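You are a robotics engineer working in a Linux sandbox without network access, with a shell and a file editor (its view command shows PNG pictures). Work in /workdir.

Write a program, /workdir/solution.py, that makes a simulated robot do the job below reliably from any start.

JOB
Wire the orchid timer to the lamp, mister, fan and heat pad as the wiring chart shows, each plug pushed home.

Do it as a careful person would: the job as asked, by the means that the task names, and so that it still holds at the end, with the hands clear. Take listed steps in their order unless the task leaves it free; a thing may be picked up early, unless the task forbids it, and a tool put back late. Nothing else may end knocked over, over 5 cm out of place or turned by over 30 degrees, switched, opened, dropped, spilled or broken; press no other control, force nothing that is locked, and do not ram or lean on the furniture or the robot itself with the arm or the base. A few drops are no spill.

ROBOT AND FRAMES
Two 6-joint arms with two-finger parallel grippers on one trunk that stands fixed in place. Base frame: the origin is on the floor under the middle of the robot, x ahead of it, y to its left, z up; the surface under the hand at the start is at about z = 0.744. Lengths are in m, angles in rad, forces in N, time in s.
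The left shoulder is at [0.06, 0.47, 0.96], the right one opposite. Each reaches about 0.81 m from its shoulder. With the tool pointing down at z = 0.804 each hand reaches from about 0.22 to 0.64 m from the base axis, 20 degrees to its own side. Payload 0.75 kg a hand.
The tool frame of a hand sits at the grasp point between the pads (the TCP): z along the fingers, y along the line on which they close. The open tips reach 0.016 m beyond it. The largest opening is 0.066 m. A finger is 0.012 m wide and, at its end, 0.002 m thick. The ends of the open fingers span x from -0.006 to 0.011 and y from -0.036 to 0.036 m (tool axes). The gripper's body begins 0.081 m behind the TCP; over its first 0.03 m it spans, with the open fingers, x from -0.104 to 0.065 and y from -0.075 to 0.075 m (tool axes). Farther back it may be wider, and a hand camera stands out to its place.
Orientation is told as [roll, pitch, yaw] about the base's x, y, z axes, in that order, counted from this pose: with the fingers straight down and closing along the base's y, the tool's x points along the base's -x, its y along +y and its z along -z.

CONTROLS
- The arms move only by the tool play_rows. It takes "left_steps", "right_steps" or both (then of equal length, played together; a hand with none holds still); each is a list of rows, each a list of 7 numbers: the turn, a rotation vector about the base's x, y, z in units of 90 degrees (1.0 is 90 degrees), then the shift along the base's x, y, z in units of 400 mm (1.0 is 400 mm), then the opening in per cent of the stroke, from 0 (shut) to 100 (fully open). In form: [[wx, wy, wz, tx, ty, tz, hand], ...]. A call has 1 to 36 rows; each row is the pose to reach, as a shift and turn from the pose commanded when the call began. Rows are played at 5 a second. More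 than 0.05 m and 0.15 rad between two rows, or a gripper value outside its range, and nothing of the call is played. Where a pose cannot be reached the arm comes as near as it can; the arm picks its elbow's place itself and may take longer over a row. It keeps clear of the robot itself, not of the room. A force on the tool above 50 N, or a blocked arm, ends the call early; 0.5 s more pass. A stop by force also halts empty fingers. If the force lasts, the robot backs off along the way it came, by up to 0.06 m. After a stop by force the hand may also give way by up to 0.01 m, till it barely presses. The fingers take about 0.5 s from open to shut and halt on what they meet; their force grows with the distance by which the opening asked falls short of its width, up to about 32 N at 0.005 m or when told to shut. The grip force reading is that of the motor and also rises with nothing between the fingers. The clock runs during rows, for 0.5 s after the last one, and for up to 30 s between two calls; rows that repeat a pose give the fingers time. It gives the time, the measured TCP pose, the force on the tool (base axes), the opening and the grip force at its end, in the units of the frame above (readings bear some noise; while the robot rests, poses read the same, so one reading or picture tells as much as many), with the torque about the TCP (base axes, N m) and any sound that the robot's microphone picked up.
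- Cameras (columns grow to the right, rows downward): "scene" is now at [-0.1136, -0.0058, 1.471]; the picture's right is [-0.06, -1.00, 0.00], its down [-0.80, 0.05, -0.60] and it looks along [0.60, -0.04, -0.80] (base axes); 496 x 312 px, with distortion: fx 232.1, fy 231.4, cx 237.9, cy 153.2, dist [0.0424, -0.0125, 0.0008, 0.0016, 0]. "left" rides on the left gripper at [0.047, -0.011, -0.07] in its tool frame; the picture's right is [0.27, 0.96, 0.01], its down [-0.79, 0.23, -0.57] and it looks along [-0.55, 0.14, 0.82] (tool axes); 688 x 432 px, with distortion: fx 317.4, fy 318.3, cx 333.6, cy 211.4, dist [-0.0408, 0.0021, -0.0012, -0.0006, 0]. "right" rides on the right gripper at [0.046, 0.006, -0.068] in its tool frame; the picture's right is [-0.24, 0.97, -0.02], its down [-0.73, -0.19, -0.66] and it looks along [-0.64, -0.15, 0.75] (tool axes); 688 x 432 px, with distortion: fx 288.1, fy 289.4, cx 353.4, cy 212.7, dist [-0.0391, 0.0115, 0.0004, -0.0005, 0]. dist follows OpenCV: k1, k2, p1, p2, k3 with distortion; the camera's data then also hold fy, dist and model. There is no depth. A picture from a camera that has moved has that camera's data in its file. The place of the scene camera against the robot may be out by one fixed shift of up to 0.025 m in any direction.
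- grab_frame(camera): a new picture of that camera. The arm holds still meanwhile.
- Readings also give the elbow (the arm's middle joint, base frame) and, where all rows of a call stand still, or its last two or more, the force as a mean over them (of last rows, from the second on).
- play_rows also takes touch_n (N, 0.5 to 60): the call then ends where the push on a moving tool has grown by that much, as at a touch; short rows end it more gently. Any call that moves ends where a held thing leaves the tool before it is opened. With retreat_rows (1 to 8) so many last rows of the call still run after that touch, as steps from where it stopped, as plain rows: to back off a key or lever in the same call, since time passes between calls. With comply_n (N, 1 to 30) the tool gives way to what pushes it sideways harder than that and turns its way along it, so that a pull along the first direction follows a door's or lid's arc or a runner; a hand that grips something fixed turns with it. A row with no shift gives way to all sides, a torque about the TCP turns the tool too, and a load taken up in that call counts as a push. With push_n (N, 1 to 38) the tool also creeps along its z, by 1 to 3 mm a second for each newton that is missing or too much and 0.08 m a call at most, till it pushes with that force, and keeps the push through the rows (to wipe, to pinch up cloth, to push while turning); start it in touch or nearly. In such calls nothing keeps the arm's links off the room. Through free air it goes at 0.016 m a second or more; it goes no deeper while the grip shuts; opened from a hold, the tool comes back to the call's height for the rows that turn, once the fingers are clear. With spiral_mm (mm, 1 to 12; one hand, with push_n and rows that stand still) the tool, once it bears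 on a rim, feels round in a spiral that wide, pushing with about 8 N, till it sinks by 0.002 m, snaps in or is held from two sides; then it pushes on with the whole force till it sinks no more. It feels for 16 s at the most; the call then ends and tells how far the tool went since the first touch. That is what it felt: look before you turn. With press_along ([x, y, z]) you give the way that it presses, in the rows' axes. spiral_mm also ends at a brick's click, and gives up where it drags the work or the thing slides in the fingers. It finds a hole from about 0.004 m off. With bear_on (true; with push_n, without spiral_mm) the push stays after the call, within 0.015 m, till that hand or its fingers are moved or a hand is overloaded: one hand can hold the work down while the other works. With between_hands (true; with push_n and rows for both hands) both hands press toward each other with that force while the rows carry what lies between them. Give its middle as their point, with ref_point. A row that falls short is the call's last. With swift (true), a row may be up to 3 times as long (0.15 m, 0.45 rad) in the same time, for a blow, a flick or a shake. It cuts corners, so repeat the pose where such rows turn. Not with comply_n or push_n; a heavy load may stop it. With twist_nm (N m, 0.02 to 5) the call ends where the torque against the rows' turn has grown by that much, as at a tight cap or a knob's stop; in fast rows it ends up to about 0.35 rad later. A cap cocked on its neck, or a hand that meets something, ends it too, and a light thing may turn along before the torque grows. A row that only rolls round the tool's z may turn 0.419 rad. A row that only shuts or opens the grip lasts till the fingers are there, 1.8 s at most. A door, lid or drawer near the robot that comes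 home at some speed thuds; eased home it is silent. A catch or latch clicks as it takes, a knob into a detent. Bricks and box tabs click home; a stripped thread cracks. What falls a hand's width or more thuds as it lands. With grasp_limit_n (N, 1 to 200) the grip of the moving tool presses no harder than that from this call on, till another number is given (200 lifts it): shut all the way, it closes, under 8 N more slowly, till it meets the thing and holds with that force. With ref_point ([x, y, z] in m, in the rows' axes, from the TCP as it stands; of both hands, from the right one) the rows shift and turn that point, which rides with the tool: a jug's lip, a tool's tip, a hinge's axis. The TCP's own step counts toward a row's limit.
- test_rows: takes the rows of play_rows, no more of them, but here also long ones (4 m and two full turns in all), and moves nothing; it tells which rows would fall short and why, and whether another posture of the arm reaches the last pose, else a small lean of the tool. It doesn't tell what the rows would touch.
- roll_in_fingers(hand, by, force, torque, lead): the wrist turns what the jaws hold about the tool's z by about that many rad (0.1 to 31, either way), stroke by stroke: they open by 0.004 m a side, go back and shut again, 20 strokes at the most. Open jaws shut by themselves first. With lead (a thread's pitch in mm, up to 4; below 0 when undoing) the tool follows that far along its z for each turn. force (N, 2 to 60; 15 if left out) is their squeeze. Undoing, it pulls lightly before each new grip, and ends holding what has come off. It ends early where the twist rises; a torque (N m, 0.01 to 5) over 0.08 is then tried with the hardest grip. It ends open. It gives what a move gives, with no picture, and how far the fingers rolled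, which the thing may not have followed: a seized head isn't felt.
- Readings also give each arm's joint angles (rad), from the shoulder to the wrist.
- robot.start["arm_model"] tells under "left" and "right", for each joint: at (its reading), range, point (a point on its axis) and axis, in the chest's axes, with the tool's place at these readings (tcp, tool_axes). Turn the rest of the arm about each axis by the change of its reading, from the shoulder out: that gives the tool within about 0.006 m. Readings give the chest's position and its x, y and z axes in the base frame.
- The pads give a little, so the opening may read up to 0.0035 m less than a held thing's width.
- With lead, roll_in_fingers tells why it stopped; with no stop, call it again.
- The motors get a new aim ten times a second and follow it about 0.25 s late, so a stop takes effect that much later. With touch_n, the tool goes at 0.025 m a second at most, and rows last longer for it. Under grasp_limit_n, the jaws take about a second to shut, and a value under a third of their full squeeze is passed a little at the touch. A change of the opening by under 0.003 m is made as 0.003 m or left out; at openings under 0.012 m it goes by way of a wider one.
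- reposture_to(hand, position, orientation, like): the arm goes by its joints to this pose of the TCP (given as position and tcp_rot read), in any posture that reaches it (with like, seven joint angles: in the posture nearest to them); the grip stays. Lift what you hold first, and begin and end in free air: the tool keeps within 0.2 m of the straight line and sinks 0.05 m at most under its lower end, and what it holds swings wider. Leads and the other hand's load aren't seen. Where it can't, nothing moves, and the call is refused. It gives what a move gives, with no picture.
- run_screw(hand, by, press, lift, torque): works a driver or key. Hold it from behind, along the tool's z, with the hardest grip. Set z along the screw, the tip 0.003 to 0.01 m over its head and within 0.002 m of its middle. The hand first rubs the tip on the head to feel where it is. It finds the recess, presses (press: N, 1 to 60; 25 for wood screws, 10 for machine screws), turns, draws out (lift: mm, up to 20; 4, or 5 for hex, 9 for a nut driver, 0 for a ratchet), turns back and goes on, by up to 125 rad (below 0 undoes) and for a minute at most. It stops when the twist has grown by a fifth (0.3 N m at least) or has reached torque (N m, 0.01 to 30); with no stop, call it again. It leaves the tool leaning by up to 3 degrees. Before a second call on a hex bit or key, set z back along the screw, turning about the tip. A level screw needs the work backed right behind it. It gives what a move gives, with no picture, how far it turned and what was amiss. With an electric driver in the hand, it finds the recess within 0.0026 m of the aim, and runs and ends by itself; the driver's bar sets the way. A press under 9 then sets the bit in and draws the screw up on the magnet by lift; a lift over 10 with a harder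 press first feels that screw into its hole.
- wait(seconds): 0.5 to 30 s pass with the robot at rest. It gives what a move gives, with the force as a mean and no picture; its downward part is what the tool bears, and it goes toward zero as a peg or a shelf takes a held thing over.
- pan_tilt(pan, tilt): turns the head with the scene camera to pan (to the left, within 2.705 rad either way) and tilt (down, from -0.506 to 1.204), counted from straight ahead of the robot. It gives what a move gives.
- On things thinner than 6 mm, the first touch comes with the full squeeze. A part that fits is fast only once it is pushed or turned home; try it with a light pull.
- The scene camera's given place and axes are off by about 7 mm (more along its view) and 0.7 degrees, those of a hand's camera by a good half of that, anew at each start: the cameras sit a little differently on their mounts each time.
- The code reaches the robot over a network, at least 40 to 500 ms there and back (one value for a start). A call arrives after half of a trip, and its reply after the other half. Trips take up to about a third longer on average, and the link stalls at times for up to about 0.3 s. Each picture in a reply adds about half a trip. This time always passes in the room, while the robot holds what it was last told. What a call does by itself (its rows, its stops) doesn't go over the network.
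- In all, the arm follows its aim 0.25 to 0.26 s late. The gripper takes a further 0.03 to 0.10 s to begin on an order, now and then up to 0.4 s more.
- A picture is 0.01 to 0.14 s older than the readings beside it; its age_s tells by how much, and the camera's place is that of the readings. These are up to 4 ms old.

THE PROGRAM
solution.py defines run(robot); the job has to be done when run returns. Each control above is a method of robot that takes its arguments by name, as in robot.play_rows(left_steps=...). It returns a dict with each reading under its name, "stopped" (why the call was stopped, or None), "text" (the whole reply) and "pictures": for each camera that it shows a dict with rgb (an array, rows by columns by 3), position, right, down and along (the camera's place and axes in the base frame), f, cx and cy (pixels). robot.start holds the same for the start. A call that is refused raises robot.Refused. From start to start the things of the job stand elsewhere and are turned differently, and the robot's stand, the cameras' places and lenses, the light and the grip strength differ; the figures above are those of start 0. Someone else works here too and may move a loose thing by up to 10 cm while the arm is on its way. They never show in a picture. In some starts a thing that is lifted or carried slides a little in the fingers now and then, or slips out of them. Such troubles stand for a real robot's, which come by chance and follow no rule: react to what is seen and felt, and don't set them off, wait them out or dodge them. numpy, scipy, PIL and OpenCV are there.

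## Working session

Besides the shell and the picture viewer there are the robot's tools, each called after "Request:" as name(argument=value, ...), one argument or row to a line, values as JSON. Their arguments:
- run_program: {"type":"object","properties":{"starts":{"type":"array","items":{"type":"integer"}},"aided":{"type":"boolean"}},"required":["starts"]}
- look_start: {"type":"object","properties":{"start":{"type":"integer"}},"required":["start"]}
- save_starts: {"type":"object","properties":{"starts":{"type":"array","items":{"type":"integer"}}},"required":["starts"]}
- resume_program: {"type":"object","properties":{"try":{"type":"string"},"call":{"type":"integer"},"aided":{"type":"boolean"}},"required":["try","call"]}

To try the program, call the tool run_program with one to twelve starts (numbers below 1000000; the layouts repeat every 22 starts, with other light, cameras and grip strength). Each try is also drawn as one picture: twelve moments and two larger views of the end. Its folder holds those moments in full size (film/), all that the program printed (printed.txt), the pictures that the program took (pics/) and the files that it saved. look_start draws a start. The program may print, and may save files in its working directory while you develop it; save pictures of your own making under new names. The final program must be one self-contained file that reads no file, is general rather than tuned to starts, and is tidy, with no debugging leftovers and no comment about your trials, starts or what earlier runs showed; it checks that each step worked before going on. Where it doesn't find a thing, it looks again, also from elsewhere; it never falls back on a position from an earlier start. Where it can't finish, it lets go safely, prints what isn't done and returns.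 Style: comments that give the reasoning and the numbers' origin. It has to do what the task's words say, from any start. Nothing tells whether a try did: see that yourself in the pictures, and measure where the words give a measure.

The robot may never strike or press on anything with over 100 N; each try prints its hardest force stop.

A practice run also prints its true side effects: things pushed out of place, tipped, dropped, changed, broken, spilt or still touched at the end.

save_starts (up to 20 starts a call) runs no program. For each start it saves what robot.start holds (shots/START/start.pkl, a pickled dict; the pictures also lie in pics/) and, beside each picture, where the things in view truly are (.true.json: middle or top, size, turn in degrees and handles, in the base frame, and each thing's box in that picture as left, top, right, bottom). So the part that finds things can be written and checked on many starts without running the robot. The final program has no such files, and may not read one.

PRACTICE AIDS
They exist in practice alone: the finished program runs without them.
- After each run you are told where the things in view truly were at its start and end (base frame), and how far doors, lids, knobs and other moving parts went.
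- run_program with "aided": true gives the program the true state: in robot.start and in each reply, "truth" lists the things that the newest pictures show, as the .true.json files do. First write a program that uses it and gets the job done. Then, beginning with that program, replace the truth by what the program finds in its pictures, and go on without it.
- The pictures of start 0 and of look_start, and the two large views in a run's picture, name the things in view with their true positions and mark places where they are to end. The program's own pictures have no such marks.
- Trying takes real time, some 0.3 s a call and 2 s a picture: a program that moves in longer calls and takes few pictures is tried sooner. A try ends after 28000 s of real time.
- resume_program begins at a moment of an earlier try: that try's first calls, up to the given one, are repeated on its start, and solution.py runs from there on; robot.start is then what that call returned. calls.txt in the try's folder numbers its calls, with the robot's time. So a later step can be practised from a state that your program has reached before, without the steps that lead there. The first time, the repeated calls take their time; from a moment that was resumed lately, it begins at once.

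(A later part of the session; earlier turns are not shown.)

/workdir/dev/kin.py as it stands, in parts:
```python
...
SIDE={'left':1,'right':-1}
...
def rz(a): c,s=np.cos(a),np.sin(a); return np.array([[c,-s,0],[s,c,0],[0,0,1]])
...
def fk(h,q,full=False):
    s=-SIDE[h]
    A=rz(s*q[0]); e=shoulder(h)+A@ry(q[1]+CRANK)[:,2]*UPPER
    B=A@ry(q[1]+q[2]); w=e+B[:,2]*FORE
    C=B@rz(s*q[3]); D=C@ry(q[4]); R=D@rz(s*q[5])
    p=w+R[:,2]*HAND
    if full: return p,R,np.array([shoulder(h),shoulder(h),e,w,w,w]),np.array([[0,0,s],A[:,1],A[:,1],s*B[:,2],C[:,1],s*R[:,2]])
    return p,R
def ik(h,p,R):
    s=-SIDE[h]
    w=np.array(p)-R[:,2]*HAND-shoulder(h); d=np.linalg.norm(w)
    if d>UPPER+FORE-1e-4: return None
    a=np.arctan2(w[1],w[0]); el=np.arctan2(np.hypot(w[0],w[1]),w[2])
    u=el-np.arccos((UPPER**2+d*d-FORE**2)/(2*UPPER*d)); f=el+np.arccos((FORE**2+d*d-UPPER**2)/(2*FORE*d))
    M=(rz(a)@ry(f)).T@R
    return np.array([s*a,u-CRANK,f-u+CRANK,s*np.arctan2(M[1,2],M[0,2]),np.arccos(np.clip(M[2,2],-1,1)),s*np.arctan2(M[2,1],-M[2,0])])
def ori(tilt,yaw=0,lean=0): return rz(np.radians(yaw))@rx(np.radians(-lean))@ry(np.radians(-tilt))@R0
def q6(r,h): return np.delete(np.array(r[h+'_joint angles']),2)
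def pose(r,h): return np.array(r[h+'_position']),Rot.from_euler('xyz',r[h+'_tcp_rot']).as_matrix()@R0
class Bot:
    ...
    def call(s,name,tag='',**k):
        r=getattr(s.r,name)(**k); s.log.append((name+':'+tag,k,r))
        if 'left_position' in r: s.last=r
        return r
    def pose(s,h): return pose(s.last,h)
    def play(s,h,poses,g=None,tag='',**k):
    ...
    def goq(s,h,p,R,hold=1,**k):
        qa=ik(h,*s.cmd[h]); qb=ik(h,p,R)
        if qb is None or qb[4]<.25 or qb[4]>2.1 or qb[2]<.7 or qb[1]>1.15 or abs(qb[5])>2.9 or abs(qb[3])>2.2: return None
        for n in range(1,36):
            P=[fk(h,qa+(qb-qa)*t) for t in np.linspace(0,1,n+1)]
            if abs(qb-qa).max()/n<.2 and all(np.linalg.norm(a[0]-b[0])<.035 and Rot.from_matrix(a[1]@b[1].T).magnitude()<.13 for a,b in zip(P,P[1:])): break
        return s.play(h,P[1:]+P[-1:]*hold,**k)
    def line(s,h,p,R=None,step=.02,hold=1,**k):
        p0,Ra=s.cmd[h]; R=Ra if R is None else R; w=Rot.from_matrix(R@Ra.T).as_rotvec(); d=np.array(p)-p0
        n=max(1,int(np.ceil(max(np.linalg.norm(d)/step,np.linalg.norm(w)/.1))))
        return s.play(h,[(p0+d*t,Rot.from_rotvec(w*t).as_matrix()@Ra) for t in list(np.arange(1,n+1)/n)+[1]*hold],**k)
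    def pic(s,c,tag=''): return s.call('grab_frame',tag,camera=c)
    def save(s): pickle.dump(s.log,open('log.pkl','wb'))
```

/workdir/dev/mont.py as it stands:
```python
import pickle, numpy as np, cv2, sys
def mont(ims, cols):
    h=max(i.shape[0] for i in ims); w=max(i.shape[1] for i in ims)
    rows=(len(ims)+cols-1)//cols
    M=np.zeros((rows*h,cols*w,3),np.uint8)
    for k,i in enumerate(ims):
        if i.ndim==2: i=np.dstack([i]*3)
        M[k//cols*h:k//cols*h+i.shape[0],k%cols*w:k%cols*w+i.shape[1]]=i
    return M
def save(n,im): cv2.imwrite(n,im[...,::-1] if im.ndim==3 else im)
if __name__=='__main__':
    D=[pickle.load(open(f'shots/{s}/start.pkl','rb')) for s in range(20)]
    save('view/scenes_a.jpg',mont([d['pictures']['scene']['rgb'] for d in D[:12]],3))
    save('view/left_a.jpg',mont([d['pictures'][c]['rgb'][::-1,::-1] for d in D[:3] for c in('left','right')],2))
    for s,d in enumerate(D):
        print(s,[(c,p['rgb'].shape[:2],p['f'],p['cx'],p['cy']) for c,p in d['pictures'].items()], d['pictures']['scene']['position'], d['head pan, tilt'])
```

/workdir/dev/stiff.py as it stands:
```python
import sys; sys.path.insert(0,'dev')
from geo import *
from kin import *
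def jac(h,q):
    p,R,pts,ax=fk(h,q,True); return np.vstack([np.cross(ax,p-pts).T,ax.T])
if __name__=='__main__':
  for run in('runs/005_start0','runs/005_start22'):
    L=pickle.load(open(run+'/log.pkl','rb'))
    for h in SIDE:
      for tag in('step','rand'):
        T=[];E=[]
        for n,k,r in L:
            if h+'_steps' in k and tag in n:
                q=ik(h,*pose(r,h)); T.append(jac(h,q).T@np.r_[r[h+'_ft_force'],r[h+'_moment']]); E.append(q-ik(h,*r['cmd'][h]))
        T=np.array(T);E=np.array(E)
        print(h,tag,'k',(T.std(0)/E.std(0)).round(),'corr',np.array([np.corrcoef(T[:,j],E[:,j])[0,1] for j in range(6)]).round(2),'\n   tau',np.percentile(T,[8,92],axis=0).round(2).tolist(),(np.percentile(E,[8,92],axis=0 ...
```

View /workdir/view/a.jpg

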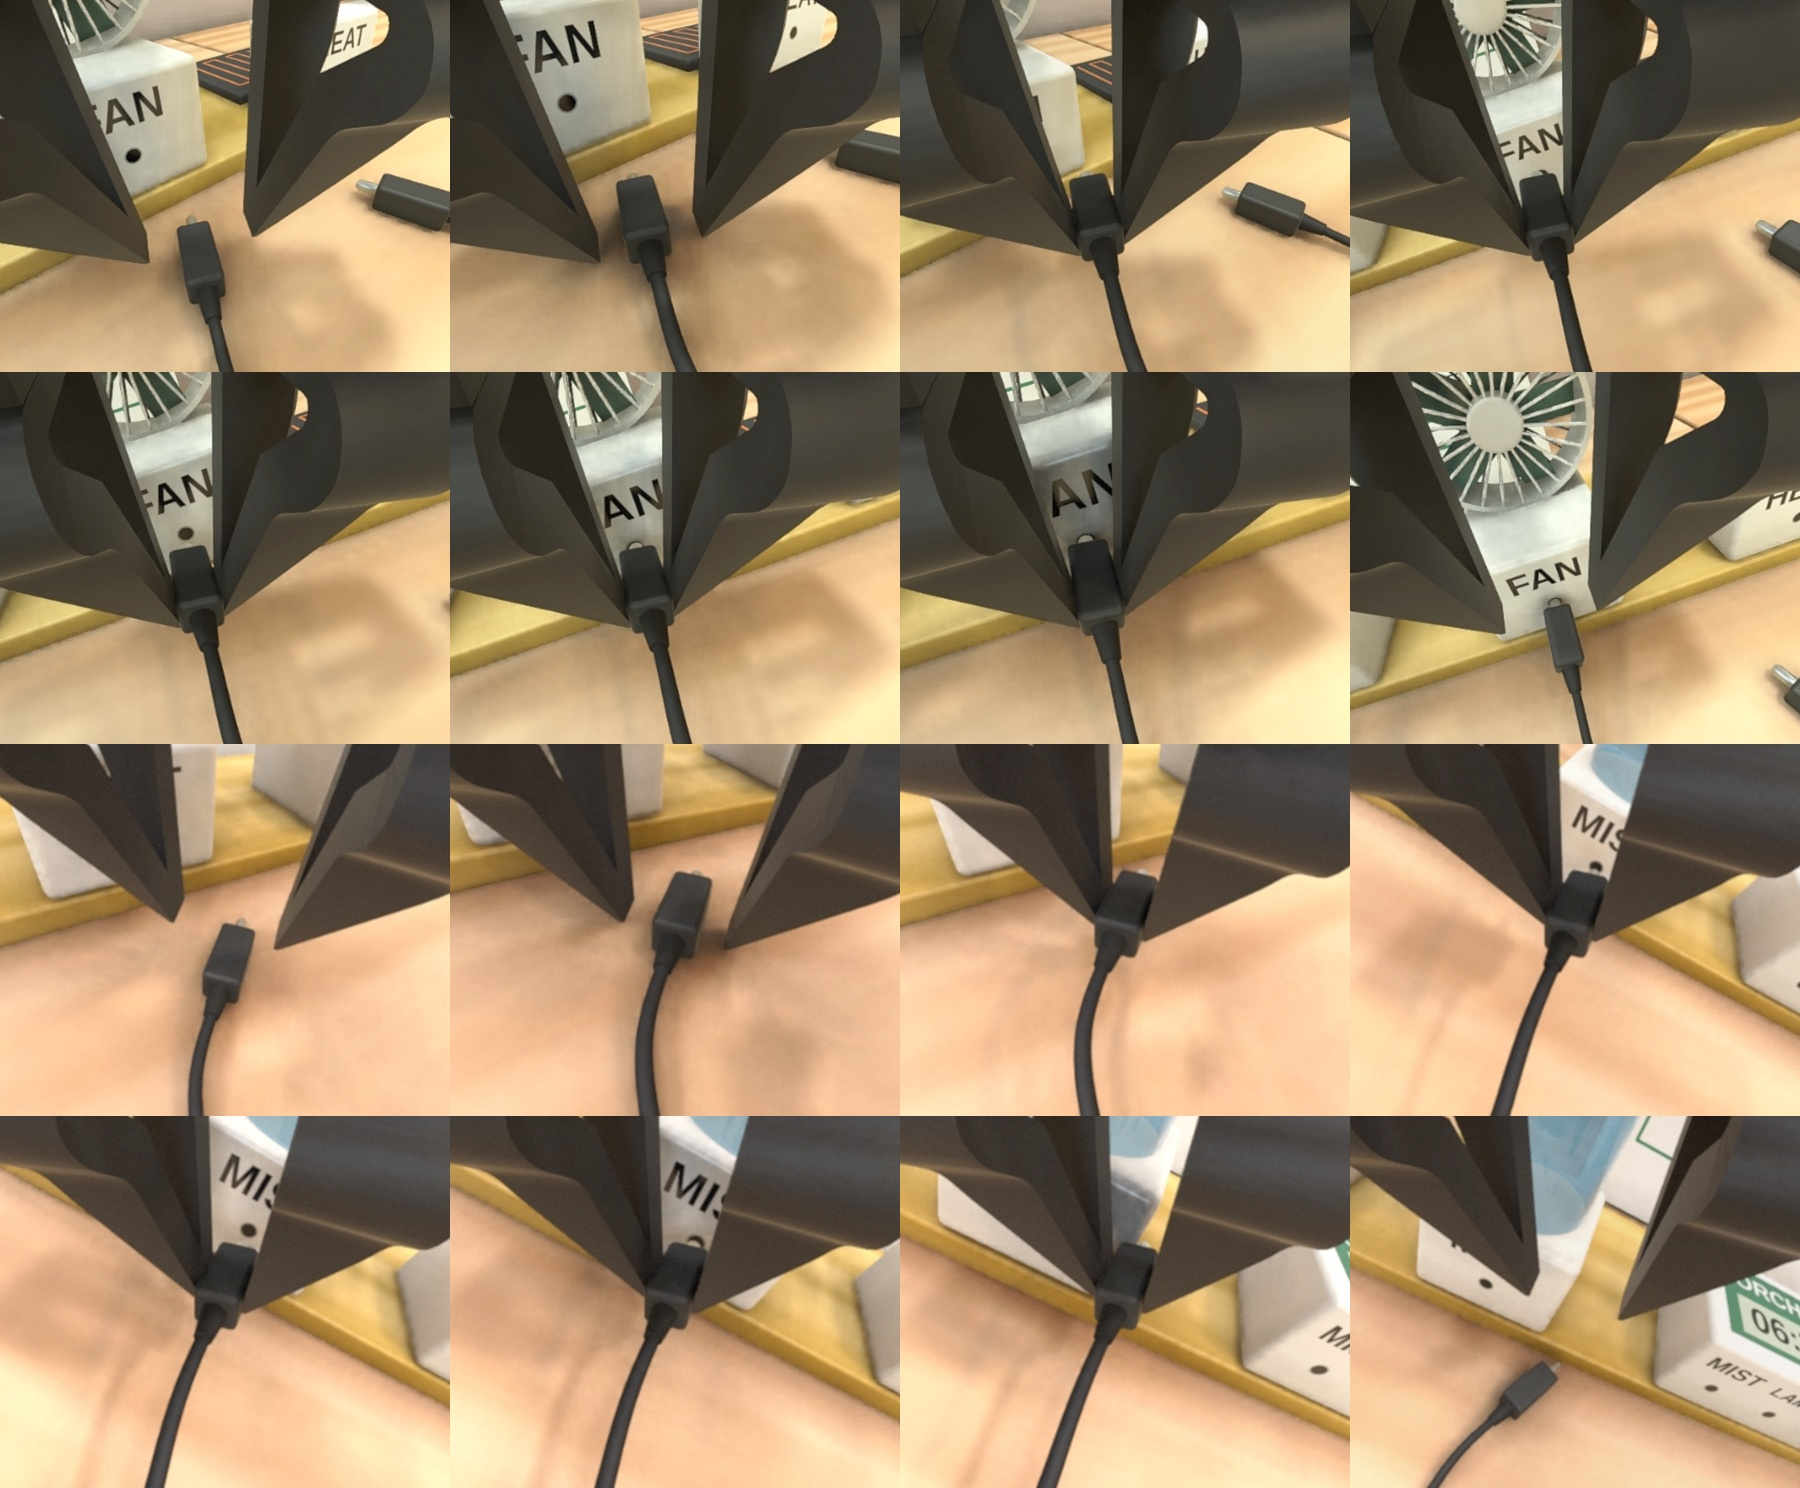

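```bash
cd /workdir
cat > dev/t3.py <<'E'
def run(robot):
    b=Bot(robot)
    try:
        for h in SIDE: b.goq(h,[.30,.40*SIDE[h],1.05],ori(0))
        h='left'
        b.goq(h,[.40,.05,.87],ori(10,0,15))
        c=ik(h,*b.cmd[h]); st=np.array([1.5,4,3,1.5,1.5,1.5])/1e3
        for d in [1]*12+[-1]*16+[1]*14+[-.3]*0:
            c=c+st*d; b.play(h,[fk(h,c)],tag='ramp'); b.call('wait','w',seconds=.5)
        for d in [-10,10,-10,10,-8,8,-8,8,.3,.3,.3,.3,.3,.3]:
            c=c+st*d; b.play(h,[fk(h,c)],tag='jump'); b.call('wait','w',seconds=.5)
        for lean,tilt in((0,0),(-20,20)):
            b.goq(h,[.33,0.0+.12*(lean!=0),.82],ori(tilt,-50,lean),g=0)
            b.line(h,b.cmd[h][0]-[0,0,.045])
            for k in range(22):
                r=b.line(h,b.cmd[h][0]-[0,0,.004],hold=2,tag='press')
                if r[h+'_ft_force'][2]>25: break
            b.line(h,b.cmd[h][0]+[0,0,.12])
    finally: b.save()
E
cat dev/kin.py dev/t3.py > solution.py
```

```text
(no output)
```

Request:
run_program(
  starts=[0,3,7],
)

```text
start 0: the program ran to its end; ended at 168 s after 139 calls; force stops 0; side effects: none; picture: runs/007_start0/film.png
truly, at the start (base frame, m): black lead middle [0.334, 0.166, 0.747]; barrel plug middle [0.449, 0.222, 0.751], turned 131.0 degrees; barrel plug middle [0.431, 0.158, 0.751], turned 132.0 degrees; black lead middle [0.359, 0.048, 0.747]; barrel plug middle [0.478, 0.04, 0.751], turned 39.0 degrees; barrel plug middle [0.415, -0.078, 0.751], turned 21.0 degrees; black lead middle [0.345, -0.236, 0.747]; barrel plug middle [0.467, -0.181, 0.751], turned 100.0 degrees; barrel plug middle [0.449, -0.316, 0.751], turned 62.0 degrees; black lead middle [0.259, -0.412, 0.747]; barrel plug middle [0.283, -0.286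, 0.751], turned 139.0 degrees; barrel plug middle [0.407, -0.399, 0.751], turned 101.0 degrees; perch middle [0.488, 0.286, 0.763], turned -70.0 degrees; perch middle [0.469, 0.337, 0.763], turned -70.0 degrees; perch block middle [0.473, 0.368, 0.754], turned -70.0 degrees; perch middle [0.45, 0.388, 0.763], turned -70.0 degrees
truly, at the end (base frame, m): black lead middle [0.333, 0.166, 0.747]; barrel plug middle [0.449, 0.222, 0.751], turned 131.0 degrees; barrel plug middle [0.431, 0.157, 0.751], turned 131.0 degrees; black lead middle [0.359, 0.048, 0.747]; barrel plug middle [0.478, 0.04, 0.751], turned 39.0 degrees; barrel plug middle [0.415, -0.078, 0.751], turned 21.0 degrees; black lead middle [0.345, -0.236, 0.747]; barrel plug middle [0.467, -0.181, 0.751], turned 100.0 degrees; barrel plug middle [0.449, -0.316, 0.751], turned 62.0 degrees; black lead middle [0.259, -0.412, 0.747]; barrel plug middle [0.283, -0.286, 0.751], turned 139.0 degrees; barrel plug middle [0.407, -0.399, 0.751], turned 101.0 degrees; perch middle [0.488, 0.286, 0.763], turned -70.0 degrees; perch middle [0.469, 0.337, 0.763], turned -70.0 degrees; perch block middle [0.473, 0.368, 0.754], turned -70.0 degrees; perch middle [0.45, 0.388, 0.763], turned -70.0 degrees

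start 3: the program ran to its end; ended at 174 s after 138 calls; force stops 0; side effects: none; picture: runs/007_start3/film.png
truly, at the start (base frame, m): black lead middle [0.35, 0.408, 0.74]; barrel plug middle [0.37, 0.556, 0.745], turned 162.0 degrees; barrel plug middle [0.447, 0.453, 0.745], turned 162.0 degrees; black lead middle [0.312, 0.197, 0.74]; barrel plug middle [0.399, 0.279, 0.745], turned 107.0 degrees; barrel plug middle [0.436, 0.203, 0.745], turned 135.0 degrees; black lead middle [0.304, 0.051, 0.74]; barrel plug middle [0.425, 0.076, 0.745], turned 93.0 degrees; barrel plug middle [0.415, 0.043, 0.745], turned 96.0 degrees; black lead middle [0.421, -0.155, 0.74]; barrel plug middle [0.54, -0.115, 0.745], turned 92.0 degrees; barrel plug middle [0.534, -0.218, 0.745], turned 71.0 degrees; perch middle [0.221, 0.531, 0.757], turned -102.0 degrees; ant moat middle [0.405, 0.572, 0.747], turned 111.0 degrees; perch middle [0.233, 0.584, 0.757], turned -102.0 degrees; perch block middle [0.252, 0.608, 0.748], turned -102.0 degrees
truly, at the end (base frame, m): black lead middle [0.35, 0.408, 0.74]; barrel plug middle [0.37, 0.556, 0.745], turned 162.0 degrees; barrel plug middle [0.447, 0.453, 0.745], turned 162.0 degrees; black lead middle [0.312, 0.197, 0.74]; barrel plug middle [0.399, 0.279, 0.745], turned 107.0 degrees; barrel plug middle [0.436, 0.203, 0.745], turned 135.0 degrees; black lead middle [0.304, 0.051, 0.74]; barrel plug middle [0.425, 0.076, 0.745], turned 93.0 degrees; barrel plug middle [0.415, 0.043, 0.745], turned 96.0 degrees; black lead middle [0.421, -0.155, 0.74]; barrel plug middle [0.54, -0.115, 0.745], turned 92.0 degrees; barrel plug middle [0.534, -0.218, 0.745], turned 71.0 degrees; perch middle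 [0.221, 0.531, 0.757], turned -102.0 degrees

start 7: the program ran to its end; ended at 156 s after 136 calls; force stops 0; side effects: none; picture: runs/007_start7/film.png
truly, at the start (base frame, m): black lead middle [0.288, 0.262, 0.746]; barrel plug middle [0.423, 0.281, 0.75], turned 79.0 degrees; barrel plug middle [0.378, 0.198, 0.75], turned 85.0 degrees; black lead middle [0.279, 0.08, 0.746]; barrel plug middle [0.398, 0.087, 0.75], turned 84.0 degrees; barrel plug middle [0.391, 0.056, 0.75], turned 91.0 degrees; black lead middle [0.322, -0.155, 0.746]; barrel plug middle [0.456, -0.124, 0.75], turned 90.0 degrees; barrel plug middle [0.412, -0.224, 0.75], turned 64.0 degrees; black lead middle [0.278, -0.325, 0.746]; barrel plug middle [0.387, -0.278, 0.75], turned 111.0 degrees; barrel plug middle [0.396, -0.345, 0.75], turned 96.0 degrees; perch middle [0.404, 0.397, 0.763], turned -63.0 degrees; ant moat middle [0.521, 0.364, 0.752], turned 110.0 degrees; perch middle [0.379, 0.446, 0.763], turned -63.0 degrees; perch block middle [0.379, 0.477, 0.754], turned -63.0 degrees
truly, at the end (base frame, m): black lead middle [0.288, 0.262, 0.746]; barrel plug middle [0.423, 0.281, 0.75], turned 79.0 degrees; barrel plug middle [0.378, 0.198, 0.75], turned 85.0 degrees; black lead middle [0.279, 0.08, 0.746]; barrel plug middle [0.398, 0.087, 0.75], turned 84.0 degrees; barrel plug middle [0.391, 0.056, 0.75], turned 91.0 degrees; black lead middle [0.322, -0.155, 0.746]; barrel plug middle [0.456, -0.124, 0.75], turned 90.0 degrees; barrel plug middle [0.412, -0.224, 0.75], turned 64.0 degrees; black lead middle [0.278, -0.325, 0.746]; barrel plug middle [0.387, -0.278, 0.75], turned 111.0 degrees; barrel plug middle [0.396, -0.345,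 0.75], turned 96.0 degrees; perch middle [0.404, 0.397, 0.763], turned -63.0 degrees; perch middle [0.379, 0.446, 0.763], turned -63.0 degrees; perch block middle [0.379, 0.477, 0.754], turned -63.0 degrees; perch middle [0.354, 0.495, 0.763], turned -63.0 degrees
```

```bash
cd /workdir; cat >> dev/geo.py <<'E'
def plot(series,w=260,h=230,title=''):
    im=np.full((h,w,3),255,np.uint8); A=np.vstack([np.c_[x,y] for x,y in series]); lo,hi=A.min(0),A.max(0)
    for (x,y),c in zip(series,[(255,0,0),(0,0,255),(0,160,0),(200,120,0),(160,0,160),(0,160,160)]*9):
        q=((np.c_[x,y]-lo)/(hi-lo+1e-12)*[w-20,-(h-40)]+[10,h-10]).astype(np.int32); cv2.polylines(im,[q],False,c,1)
        for a in q: cv2.circle(im,tuple(map(int,a)),1,c,-1)
    cv2.putText(im,'%s x%.1f..%.1f y%.1f..%.1f'%(title,lo[0],hi[0],lo[1],hi[1]),(2,14),0,.38,(0,0,0),1); return im
E
cat > dev/m5.py <<'E'
import sys; sys.path.insert(0,'dev')
from stiff import *
h='left'; ims=[]
np.set_printoptions(precision=1)
for s in(0,3,7):
    L=pickle.load(open(f'runs/007_start{s}/log.pkl','rb')); C=[];Q=[];Q2=[];Q3=[]
    for i,(n,k,r) in enumerate(L):
        if 'ramp' in n or 'jump' in n: C.append(ik(h,*r['cmd'][h])); Q.append(ik(h,*pose(r,h))); Q2.append(ik(h,*pose(L[i+1][2],h))); Q3.append(q6(L[i+1][2],h))
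    C,Q,Q2,Q3=[(np.array(a)-C[0])*1e3 for a in(C,Q,Q2,Q3)]
    t=np.arange(len(C))
    ims+=[plot([(t,(C-Q)[:,j]),(t,(C-Q2)[:,j]),(t,(C-Q3)[:,j])],title=str(j+1)) for j in range(6)]
    for n,k,r in L:
        if 'press' in n and r[h+'_ft_force'][2]>5:
            q=ik(h,*pose(r,h)); print(s,(pose(r,h)[0]*1e3),r[h+'_ft_force'],(ik(h,*r['cmd'][h])-q)*1e3,-jac(h,q)[2]*100)
save('view/a.png',mont(ims,6))
E
python3 dev/m5.py
```

```text
0 [328.3   1.6 761.1] [-2.6, 3.4, 7.5] [  6.3  31.  -25.1 -23.   -0.4  15.3] [ 0.  54.  26.7 -0.4  0.1 -0. ]
0 [328.4   1.6 761. ] [-4.4, 6.9, 14.3] [  6.4  38.3 -25.4 -23.   -7.5  15.4] [ 0.  54.  26.7 -0.4  0.1 -0. ]
0 [328.5   1.5 760.9] [-6.6, 11.0, 20.6] [  6.5  45.4 -25.2 -23.  -14.7  15.5] [ 0.  54.  26.7 -0.4  0.1  0. ]
0 [328.5   1.5 760.8] [-8.9, 15.3, 25.5] [  6.5  53.1 -26.3 -23.  -21.4  15.5] [ 0.  54.  26.7 -0.4  0.1  0. ]
0 [328.9 122.1 760.6] [-0.7, -0.1, 5.3] [  9.1  36.9 -20.7 -36.8  13.7  50.3] [ 0.  43.4 22.6  4.2 -1.5  0. ]
0 [329.  121.9 759.2] [-4.8, 5.2, 13.0] [  6.3  43.2 -23.5 -28.2   8.7  42. ] [ 0.  43.4 22.5  4.2 -1.8 -0. ]
0 [329.2 121.7 758.8] [-8.6, 10.8, 23.3] [  5.5  52.6 -25.  -35.    3.4  49.6] [ 0.  43.4 22.5  4.2 -1.9 -0. ]
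0 [329.5 121.  758.6] [-12.3, 13.8, 30.2] [  3.7  61.9 -26.7 -35.7  -1.4  49.7] [ 0.  43.4 22.5  4.3 -2.   0. ]
3 [329.    1.5 756.2] [-3.0, 4.5, 8.8] [  2.2  18.6 -18.3  -7.4   2.9   4. ] [ 0.  54.  26.6 -0.1  0.1  0. ]
3 [329.1   1.5 756.1] [-5.1, 8.1, 15.1] [  2.2  27.3 -21.4  -7.   -0.7   3.9] [ 0.  54.  26.6 -0.1  0.1 -0. ]
3 [329.1   1.4 756. ] [-7.8, 13.5, 22.1] [  2.1  34.6 -21.6  -7.   -7.8   3.8] [ 0.  54.  26.6 -0.1  0.1 -0. ]
3 [329.2   1.3 755.9] [-6.7, 10.9, 26.4] [  2.2  41.8 -21.7  -7.  -15.    3.8] [ 0.  54.1 26.6 -0.1  0.1 -0. ]
3 [329.3 122.3 754.1] [-2.4, 2.5, 5.9] [  4.6  16.  -16.9   3.9  12.2   1.7] [ 0.  43.3 22.1  4.2 -2.1  0. ]
3 [329.4 122.3 753.8] [-8.0, 10.1, 18.3] [  3.6  26.1 -20.4   2.5   7.8   5.2] [ 0.  43.3 22.1  4.2 -2.2  0. ]
3 [329.4 122.3 753.6] [-11.9, 14.8, 29.1] [  0.5  35.2 -21.4  -2.6  -3.1  11.9] [ 0.  43.3 22.   4.3 -2.4 -0. ]
7 [328.5   2.7 762.8] [-1.3, 3.4, 9.1] [  5.4  25.3 -22.1 -16.1  -3.7   6. ] [ 0.  53.9 26.7 -0.3 -0.   0. ]
7 [328.5   2.6 762.8] [-3.4, 8.2, 15.7] [  5.3  32.5 -21.9 -16.1 -11.2   5.9] [ 0.  53.9 26.7 -0.3 -0.   0. ]
7 [328.6   2.5 762.7] [-6.0, 11.1, 22.8] [  5.4  39.6 -21.5 -16.1 -18.6   6. ] [ 0.  53.9 26.7 -0.3 -0.  -0. ]
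7 [328.6   2.5 762.7] [-9.0, 14.9, 26.9] [  5.3  48.  -23.7 -15.9 -23.9   6.9] [ 0.  53.9 26.7 -0.3  0.  -0. ]
7 [331.1 120.9 761.5] [-4.1, 3.9, 13.2] [  7.1  32.6 -11.  -28.9   0.6  41. ] [ 0.  43.5 22.7  4.3 -1.7 -0. ]
7 [331.3 120.9 761.4] [-9.8, 11.7, 26.0] [  5.4  43.  -14.3 -28.8  -5.2  40.8] [ 0.  43.5 22.7  4.4 -1.9 -0. ]
```

View /workdir/view/a.png

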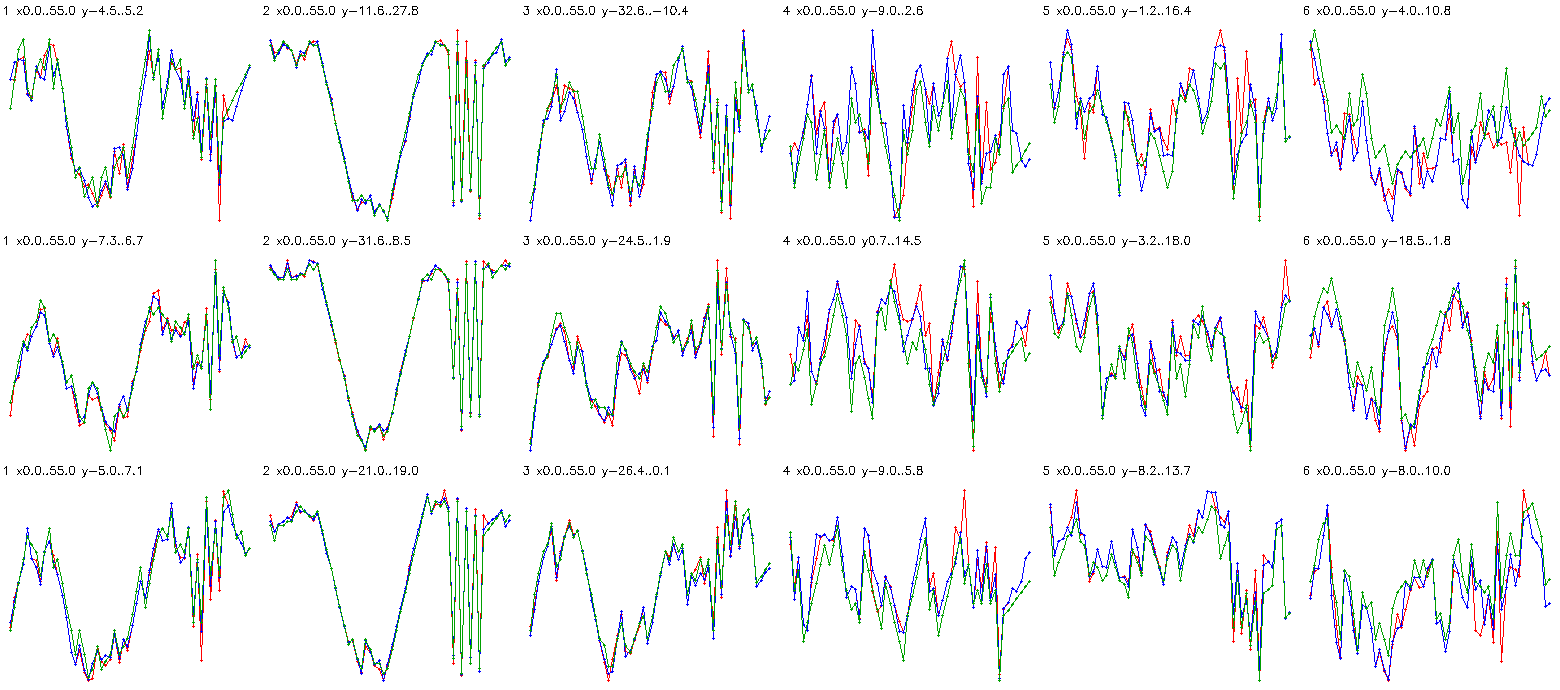

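```bash
cd /workdir && cat > dev/m6.py <<'E'
import sys; sys.path.insert(0,'dev')
from stiff import *
h='left'; ims=[]
np.set_printoptions(precision=2)
for s in(0,3,7):
    L=pickle.load(open(f'runs/007_start{s}/log.pkl','rb')); E=[];D=[]
    for i,(n,k,r) in enumerate(L):
        if 'ramp' in n or 'jump' in n:
            p,R=pose(L[i+1][2],h); pc,Rc_=r['cmd'][h]; q=ik(h,p,R); lag=ik(h,pc,Rc_)-q
            e=np.r_[pc-p,Rot.from_matrix(Rc_@R.T).as_rotvec()]; A=rz(-q[0]); E.append(np.r_[e[:3]@A,e[3:]@A]*1e3); D.append(q6(L[i+1][2],h)*1e3)
    E=np.array(E); t=np.arange(len(E)); D=np.array(D)
    if s!=7: ims+=[plot([(t,E[:,j])],title='rtzrtz'[j]) for j in range(6)]; ims+=[plot([(t,(D-D[0])[:,j])],title=str(j+1)) for j in range(6)]
save('view/a.png',mont(ims,6))
T=[];E=[]
for run in('006_start0','007_start0','007_start3','007_start7'):
    L=pickle.load(open(f'runs/{run}/log.pkl','rb'))
    for h in SIDE:
        rows=[]
        for i,(n,k,r) in enumerate(L):
            if h+'_steps' in k and('press' in n and r[h+'_ft_force'][2]>7 or 'push' in n):
                q=ik(h,*pose(r,h)); rows.append((i,-jac(h,q).T@np.r_[r[h+'_ft_force'],r[h+'_moment']],ik(h,*r['cmd'][h])-q))
        for d in (1,2,3,5):
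          for a,b in zip(rows,rows[d:]):
            if b[0]==a[0]+d: T.append(b[1]-a[1]);E.append(b[2]-a[2])
T=np.array(T);E=np.array(E); print((T*E).sum(0)/(E*E).sum(0),(T*T).sum(0)/(T*E).sum(0))
E
python3 dev/m6.py
```

```text
[ 67.77 275.02 221.21  32.37 129.22   2.31] [124.44 316.01 325.29 102.97 149.12 105.3 ]
```

View /workdir/view/a.png

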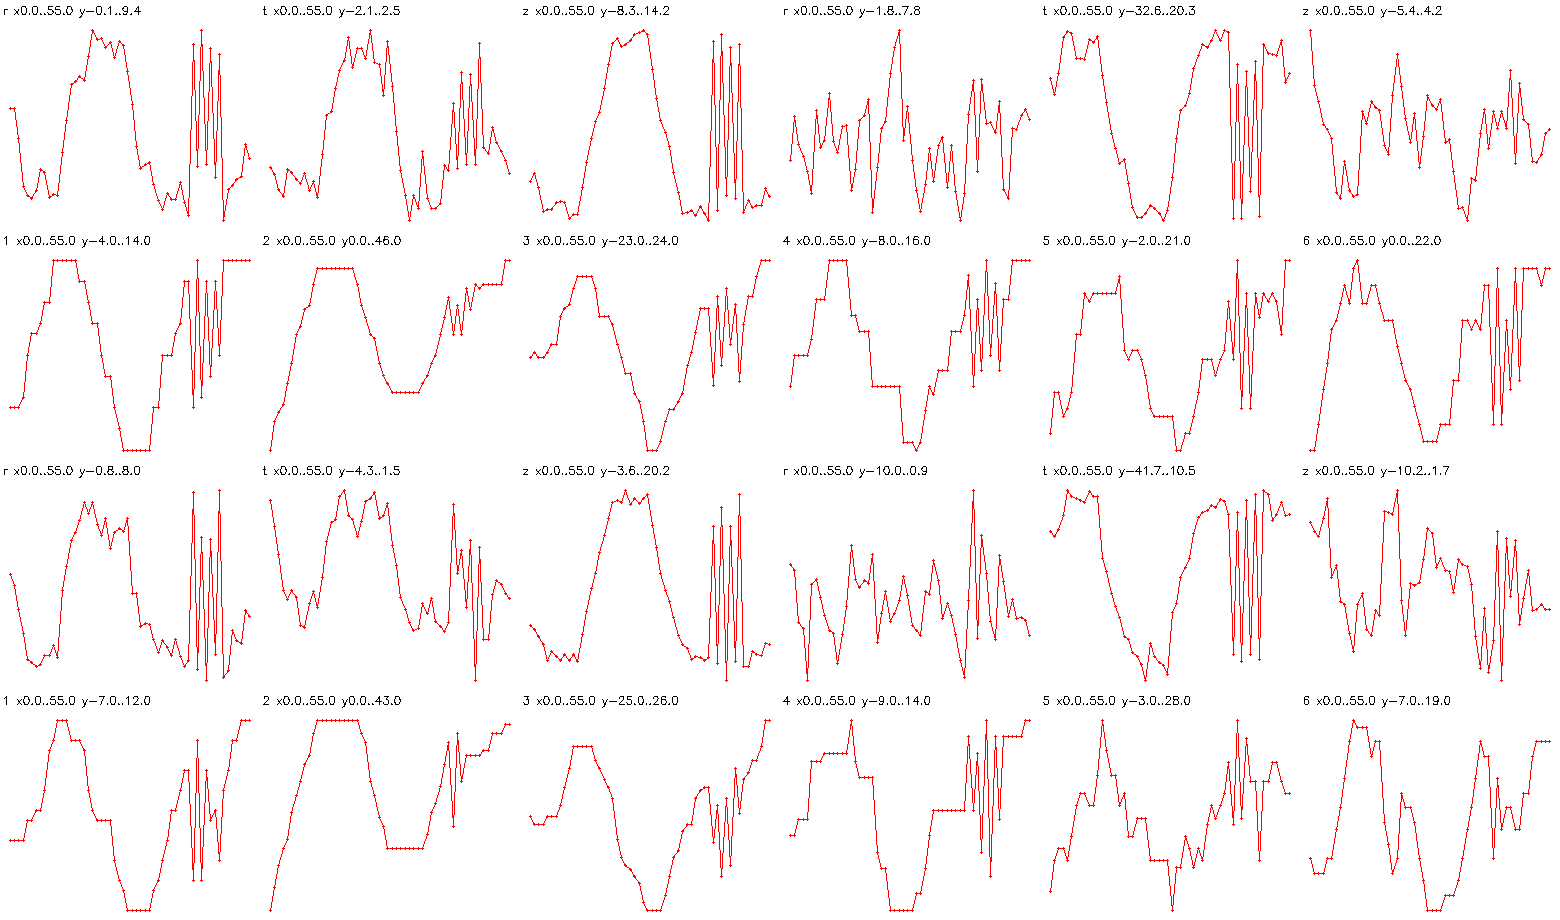

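```bash
cd /workdir
cat > dev/t4.py <<'E'
def jac(h,q,off=np.zeros(3)):
    p,R,pts,ax=fk(h,q,True); return np.vstack([np.cross(ax,p+R@off-pts).T,ax.T])
DQ={'right':np.array([-.9,-3.3,1.4,30.7,-8.5,-.4])/1e3,'left':np.array([3.3,5.1,-10.5,-38.9,54,-107.3])/1e3}
BAND=np.array([3,16,5.5,1.5,2,2])/1e3
KJ=np.array([80,290,260,90,135,30.])
class B2(Bot):
    mid={h:np.array([0,-10,-15,0,0,0])/1e3 for h in SIDE}
    def q(s,h): return ik(h,*s.pose(h))
    def true(s,h): return fk(h,s.q(h)+DQ[h])
    def qrows(s,h,Q,**k):
        q0=s.q(h); r=s.play(h,[fk(h,q) for q in Q],**k); q=s.q(h); lag=ik(h,*s.cmd[h])-q
        return r,q-q0,lag
    def move(s,h,p,R,tol=.0008,tries=5,step=.02,**k):
        qt=ik(h,p,R)-DQ[h]
        for i in range(tries):
            q=s.q(h); e=qt-q; pt,Rt=s.true(h); err=np.linalg.norm(pt-p)
            if i and err<tol: break
            sg=np.clip(e/.0015,-1,1)
            n=int(min(34,max(2,np.ceil(1.5*max(err/step,abs(e).max()/.08)))))
            t=np.arange(1,n+1)/n; t=t*t*(3-2*t)
            r,d,lag=s.qrows(h,[q+e*a+s.mid[h]+sg*BAND for a in t],tag='move%d'%i,**k)
            s.mid[h]=s.mid[h]+.6*(np.where(abs(d)>.002,lag-np.sign(d)*BAND,np.clip(s.mid[h],lag-BAND,lag+BAND))-s.mid[h])
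            print('  move',i,((s.true(h)[0]-p)*1e3).round(1),(e*1e3).round(1),(d*1e3).round(1),(lag*1e3).round(1))
def near(r,p): return min([t for t in r['truth'] if t['name']=='barrel plug'],key=lambda t:np.linalg.norm(t['centre']-p))
def run(robot):
    np.set_printoptions(suppress=True,linewidth=200,precision=4)
    b=B2(robot)
    try:
        for h in SIDE:
            p=np.array([.30,.40*SIDE[h],1.05]); b.goq(h,p,ori(0)); r=b.call('reposture_to',hand=h,position=p.tolist(),orientation=[0,0,0],like=b.last[h+'_joint angles']); print(r['text']); b.cmd[h]=(p,ori(0))
        for h,at,hole,lean,tilt in[('right',(.449,-.316),[0.4891,-0.3119,0.7801],-10,15),('right',(.467,-.181),[0.5018,-0.185,0.7803],-10,15),('right',(.407,-.399),[0.4768,-0.4467,0.7799],0,10),('right',(.415,-.078),[0.5136,-0.0703,0.7803],-20,15),('left',(.478,.04),[0.5262,0.0567,0.7805],20,15),('left',(.449,.222),[0.5418,0.1911,0.7806],10,15)]:
            t=near(b.pic('scene'),np.r_[at,.75]); yaw=t['yaw']-90; c=np.array(t['centre'])+[-.001,.004,0]; c[2]=.7507; R=ori(tilt,yaw); d=rz(np.radians(yaw))[:,0]
            G=np.array([.002,0,.0085])
            tcp=c-d*.002-R@G
            b.move(h,tcp+[0,0,.08],R,tries=1,g=50)
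            b.move(h,tcp+[0,0,.02],R,tries=1)
            b.move(h,tcp,R,tol=.0015); b.pic(h,'open')
            p,Rt=b.true(h); off=Rt.T@(c+d*.023-p); off[1]=0
            r=b.play(h,[b.cmd[h]]*3,g=0); print('grip',r[h+'_width'],r[h+'_finger_force'])
            b.move(h,tcp+[-.02,0,.05],R,tries=1)
            R=ori(tilt,-5.8,lean); B=rz(np.radians(-5.8)); f=B[:,0]; hole=np.array(hole)
            b.move(h,hole-f*.03-R@off+[0,0,.01],R,tries=1)
            b.move(h,hole-f*.015-R@off,R,tries=2); r=b.pic(h,'front')
            b.move(h,hole-f*.003-R@off,R); print(near(b.last,hole),b.q(h))
            I=np.zeros(3)
            for F in [0,0,1,2,4,6,8,10,12,14,17,20,23,26,29]:
                p,Rt=b.true(h); e=(p+Rt@off-hole)@B; q=b.q(h)
                qd=ik(h,hole+f*(e[0]+.002)-R@off,R)-DQ[h]
                if F: I[1:]-=e[1:]*[300,500]
                c=qd+b.mid[h]+np.clip((qd-q)/.002,-1,1)*BAND+jac(h,q,off)[:3].T@(B@(I+[F,0,0]))/KJ
                r,dq,lag=b.qrows(h,[(c+ik(h,*b.cmd[h]))/2,c],tag='push'); p,Rt=b.true(h)
                print('push',F,((p+Rt@off-hole)@B*1e3).round(1),(r[h+'_ft_force']@B).round(),I.round(1)[1:],(lag*1e3).round(),[near(r,hole)[k] for k in('centre','yaw','tilt')])
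                if 'click' in r['text'] or r['stopped'] or np.linalg.norm(e[1:])>.006: break
            b.pic(h,'in')
            b.line(h,*fk(h,b.q(h)+b.mid[h])); b.play(h,[b.cmd[h]]*3,g=45)
            b.move(h,p+[-.01,0,.06],Rt,tries=1); r=b.pic(h,'after'); print(near(r,hole))
            b.goq(h,[.30,.40*SIDE[h],1.05],ori(0),g=100)
    finally: b.save()
E
cat dev/kin.py dev/t4.py > solution.py
```

```text
(no output)
```

Request:
run_program(
  starts=[0],
  aided=true,
)

```text
start 0: the program ran to its end; ended at 333 s after 244 calls; force stops 1, the hardest at 50 N; side effects: none; picture: runs/008_start0/film.png
truly, at the start (base frame, m): black lead middle [0.334, 0.166, 0.747]; barrel plug middle [0.449, 0.222, 0.751], turned 131.0 degrees; barrel plug middle [0.431, 0.158, 0.751], turned 132.0 degrees; black lead middle [0.359, 0.048, 0.747]; barrel plug middle [0.478, 0.04, 0.751], turned 39.0 degrees; barrel plug middle [0.415, -0.078, 0.751], turned 21.0 degrees; black lead middle [0.345, -0.236, 0.747]; barrel plug middle [0.467, -0.181, 0.751], turned 100.0 degrees; barrel plug middle [0.449, -0.316, 0.751], turned 62.0 degrees; black lead middle [0.259, -0.412, 0.747]; barrel plug middle [0.283, -0.286, 0.751], turned 139.0 degrees; barrel plug middle [0.407, -0.399, 0.751], turned 101.0 degrees; perch middle [0.488, 0.286, 0.763], turned -70.0 degrees; perch middle [0.469, 0.337, 0.763], turned -70.0 degrees; perch block middle [0.473, 0.368, 0.754], turned -70.0 degrees; perch middle [0.45, 0.388, 0.763], turned -70.0 degrees
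truly, at the end (base frame, m): black lead middle [0.393, 0.201, 0.752]; barrel plug middle [0.525, 0.186, 0.778], turned 85.0 degrees; barrel plug middle [0.463, 0.133, 0.751], turned 99.0 degrees; black lead middle [0.399, -0.022, 0.758]; barrel plug middle [0.515, 0.051, 0.778], turned 86.0 degrees; barrel plug middle [0.502, -0.074, 0.779], turned 84.0 degrees; black lead middle [0.37, -0.244, 0.761]; barrel plug middle [0.489, -0.189, 0.779], turned 84.0 degrees; barrel plug middle [0.475, -0.316, 0.779], turned 84.0 degrees; black lead middle [0.301, -0.432, 0.754]; barrel plug middle [0.288, -0.283, 0.751], turned 158.0 degrees; barrel plug middle [0.462, -0.45, 0.779], turned 84.0 degrees; perch middle [0.432, 0.44, 0.763], turned -70.0 degrees; perch middle [0.45, 0.388, 0.763], turned -70.0 degrees; perch middle [0.469, 0.337, 0.763], turned -70.0 degrees; perch block middle [0.473, 0.368, 0.754], turned -70.0 degrees
ug', 'centre': [0.518, 0.188, 0.78], 'size': [0.013, 0.013, 0.046], 'yaw': 84.0, 'tilt': 89, 'foot_top_z': [0.772, 0.788]} [0.5222 0.6466 1.5735 0.126  0.564  0.4894]
227 ['stops so far: 2']
push 0 [-2.4 -0.2 -0.7] [-9.  4.  1.] [0. 0.] [ -3.  17.  -9. -19.  -1.  17.] [[0.519, 0.188, 0.78], 84.0, 89]
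228 ['stops so far: 2']
push 0 [-1.7 -0.1 -0.6] [-10.   5.   1.] [0. 0.] [ -3.  19. -11. -17.   1.  13.] [[0.519, 0.188, 0.78], 84.0, 89]
229 ['stops so far: 2']
push 1 [ 0.7  1.2 -0.3] [-8.  3.  1.] [0.  0.3] [ -2.  15.  -6. -19.  -7.  11.] [[0.522, 0.189, 0.78], 84.0, 89]
230 ['stops so far: 2']
push 2 [ 3.3  0.2 -0. ] [-11.   4.   2.] [-0.3  0.4] [ -0.  14.  -8. -21.  -8.  20.] [[0.524, 0.188, 0.78], 84.0, 89]
231 ['stops so far: 2']
push 4 [ 3.8 -0.2 -0.4] [-26.   9.   4.] [-0.4  0.4] [-12.  14. -13. -14. -14.   8.] [[0.525, 0.188, 0.78], 84.0, 89]
232 ['stops so far: 2']
push 6 [ 3.8 -0.3 -0.3] [-19.   5.   2.] [-0.3  0.6] [-23.   8. -17.  -7. -20.  -7.] [[0.525, 0.187, 0.78], 84.0, 89]
233 ['stops so far: 2']
push 8 [ 3.8 -0.3 -0.3] [-29.   8.   1.] [-0.2  0.8] [-29.   7. -19. -12. -21.  -3.] [[0.525, 0.187, 0.78], 84.0, 89]
234 ['stops so far: 2']
push 10 [ 4.2 -0.8 -0.4] [-31.   9.   0.] [-0.1  0.9] [-34.   8. -23. -19. -23.   5.] [[0.525, 0.187, 0.78], 84.0, 89]
235 ['stops so far: 2']
push 12 [ 4.2 -0.7 -0.4] [-37.   8.   1.] [0.1 1.2] [-41.   6. -28. -23. -24.   5.] [[0.525, 0.187, 0.78], 84.0, 89]
236 ['stops so far: 2']
push 14 [ 4.4 -0.3 -0.5] [-36.   9.   2.] [0.3 1.4] [-49.   6. -31. -18. -26.  -3.] [[0.525, 0.187, 0.78], 84.0, 89]
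237 ['stops so far: 2']
push 17 [ 4.6 -0.3 -0.5] [-44.  11.   2.] [0.4 1.6] [-58.   7. -36. -18. -29.   1.] [[0.525, 0.187, 0.78], 84.0, 89]
238 ['stops so far: 3, the hardest at 50 N', 'stopped in row 2 (left hand): the force on the tool passed its limit at 50 N (the readings are from after the stop); the commanded pose is now the measured one']
push 20 [ 4.  -1.3 -0.4] [-12.   5.   5.] [0.5 1.8] [0. 0. 0. 0. 0. 0.] [[0.524, 0.186, 0.781], 85.0, 89]
240 ['stops so far: 3, the hardest at 50 N']
241 ['stops so far: 3, the hardest at 50 N']
242 ['stops so far: 3, the hardest at 50 N']
  move 0 [ 4.4  2.  -2.3] [   8.3 -132.2   10.9   -7.1  120.    12.9] [   4.2 -121.3    0.4  -19.7  117.7   16.4] [  6.3 -25.2  13.9  -2.1   2.4  11.1]
{'name': 'barrel plug', 'centre': [0.525, 0.186, 0.778], 'size': [0.013, 0.013, 0.046], 'yaw': 85.0, 'tilt': 94, 'foot_top_z': [0.769, 0.788]}
244 ['stops so far: 3, the hardest at 50 N']
```

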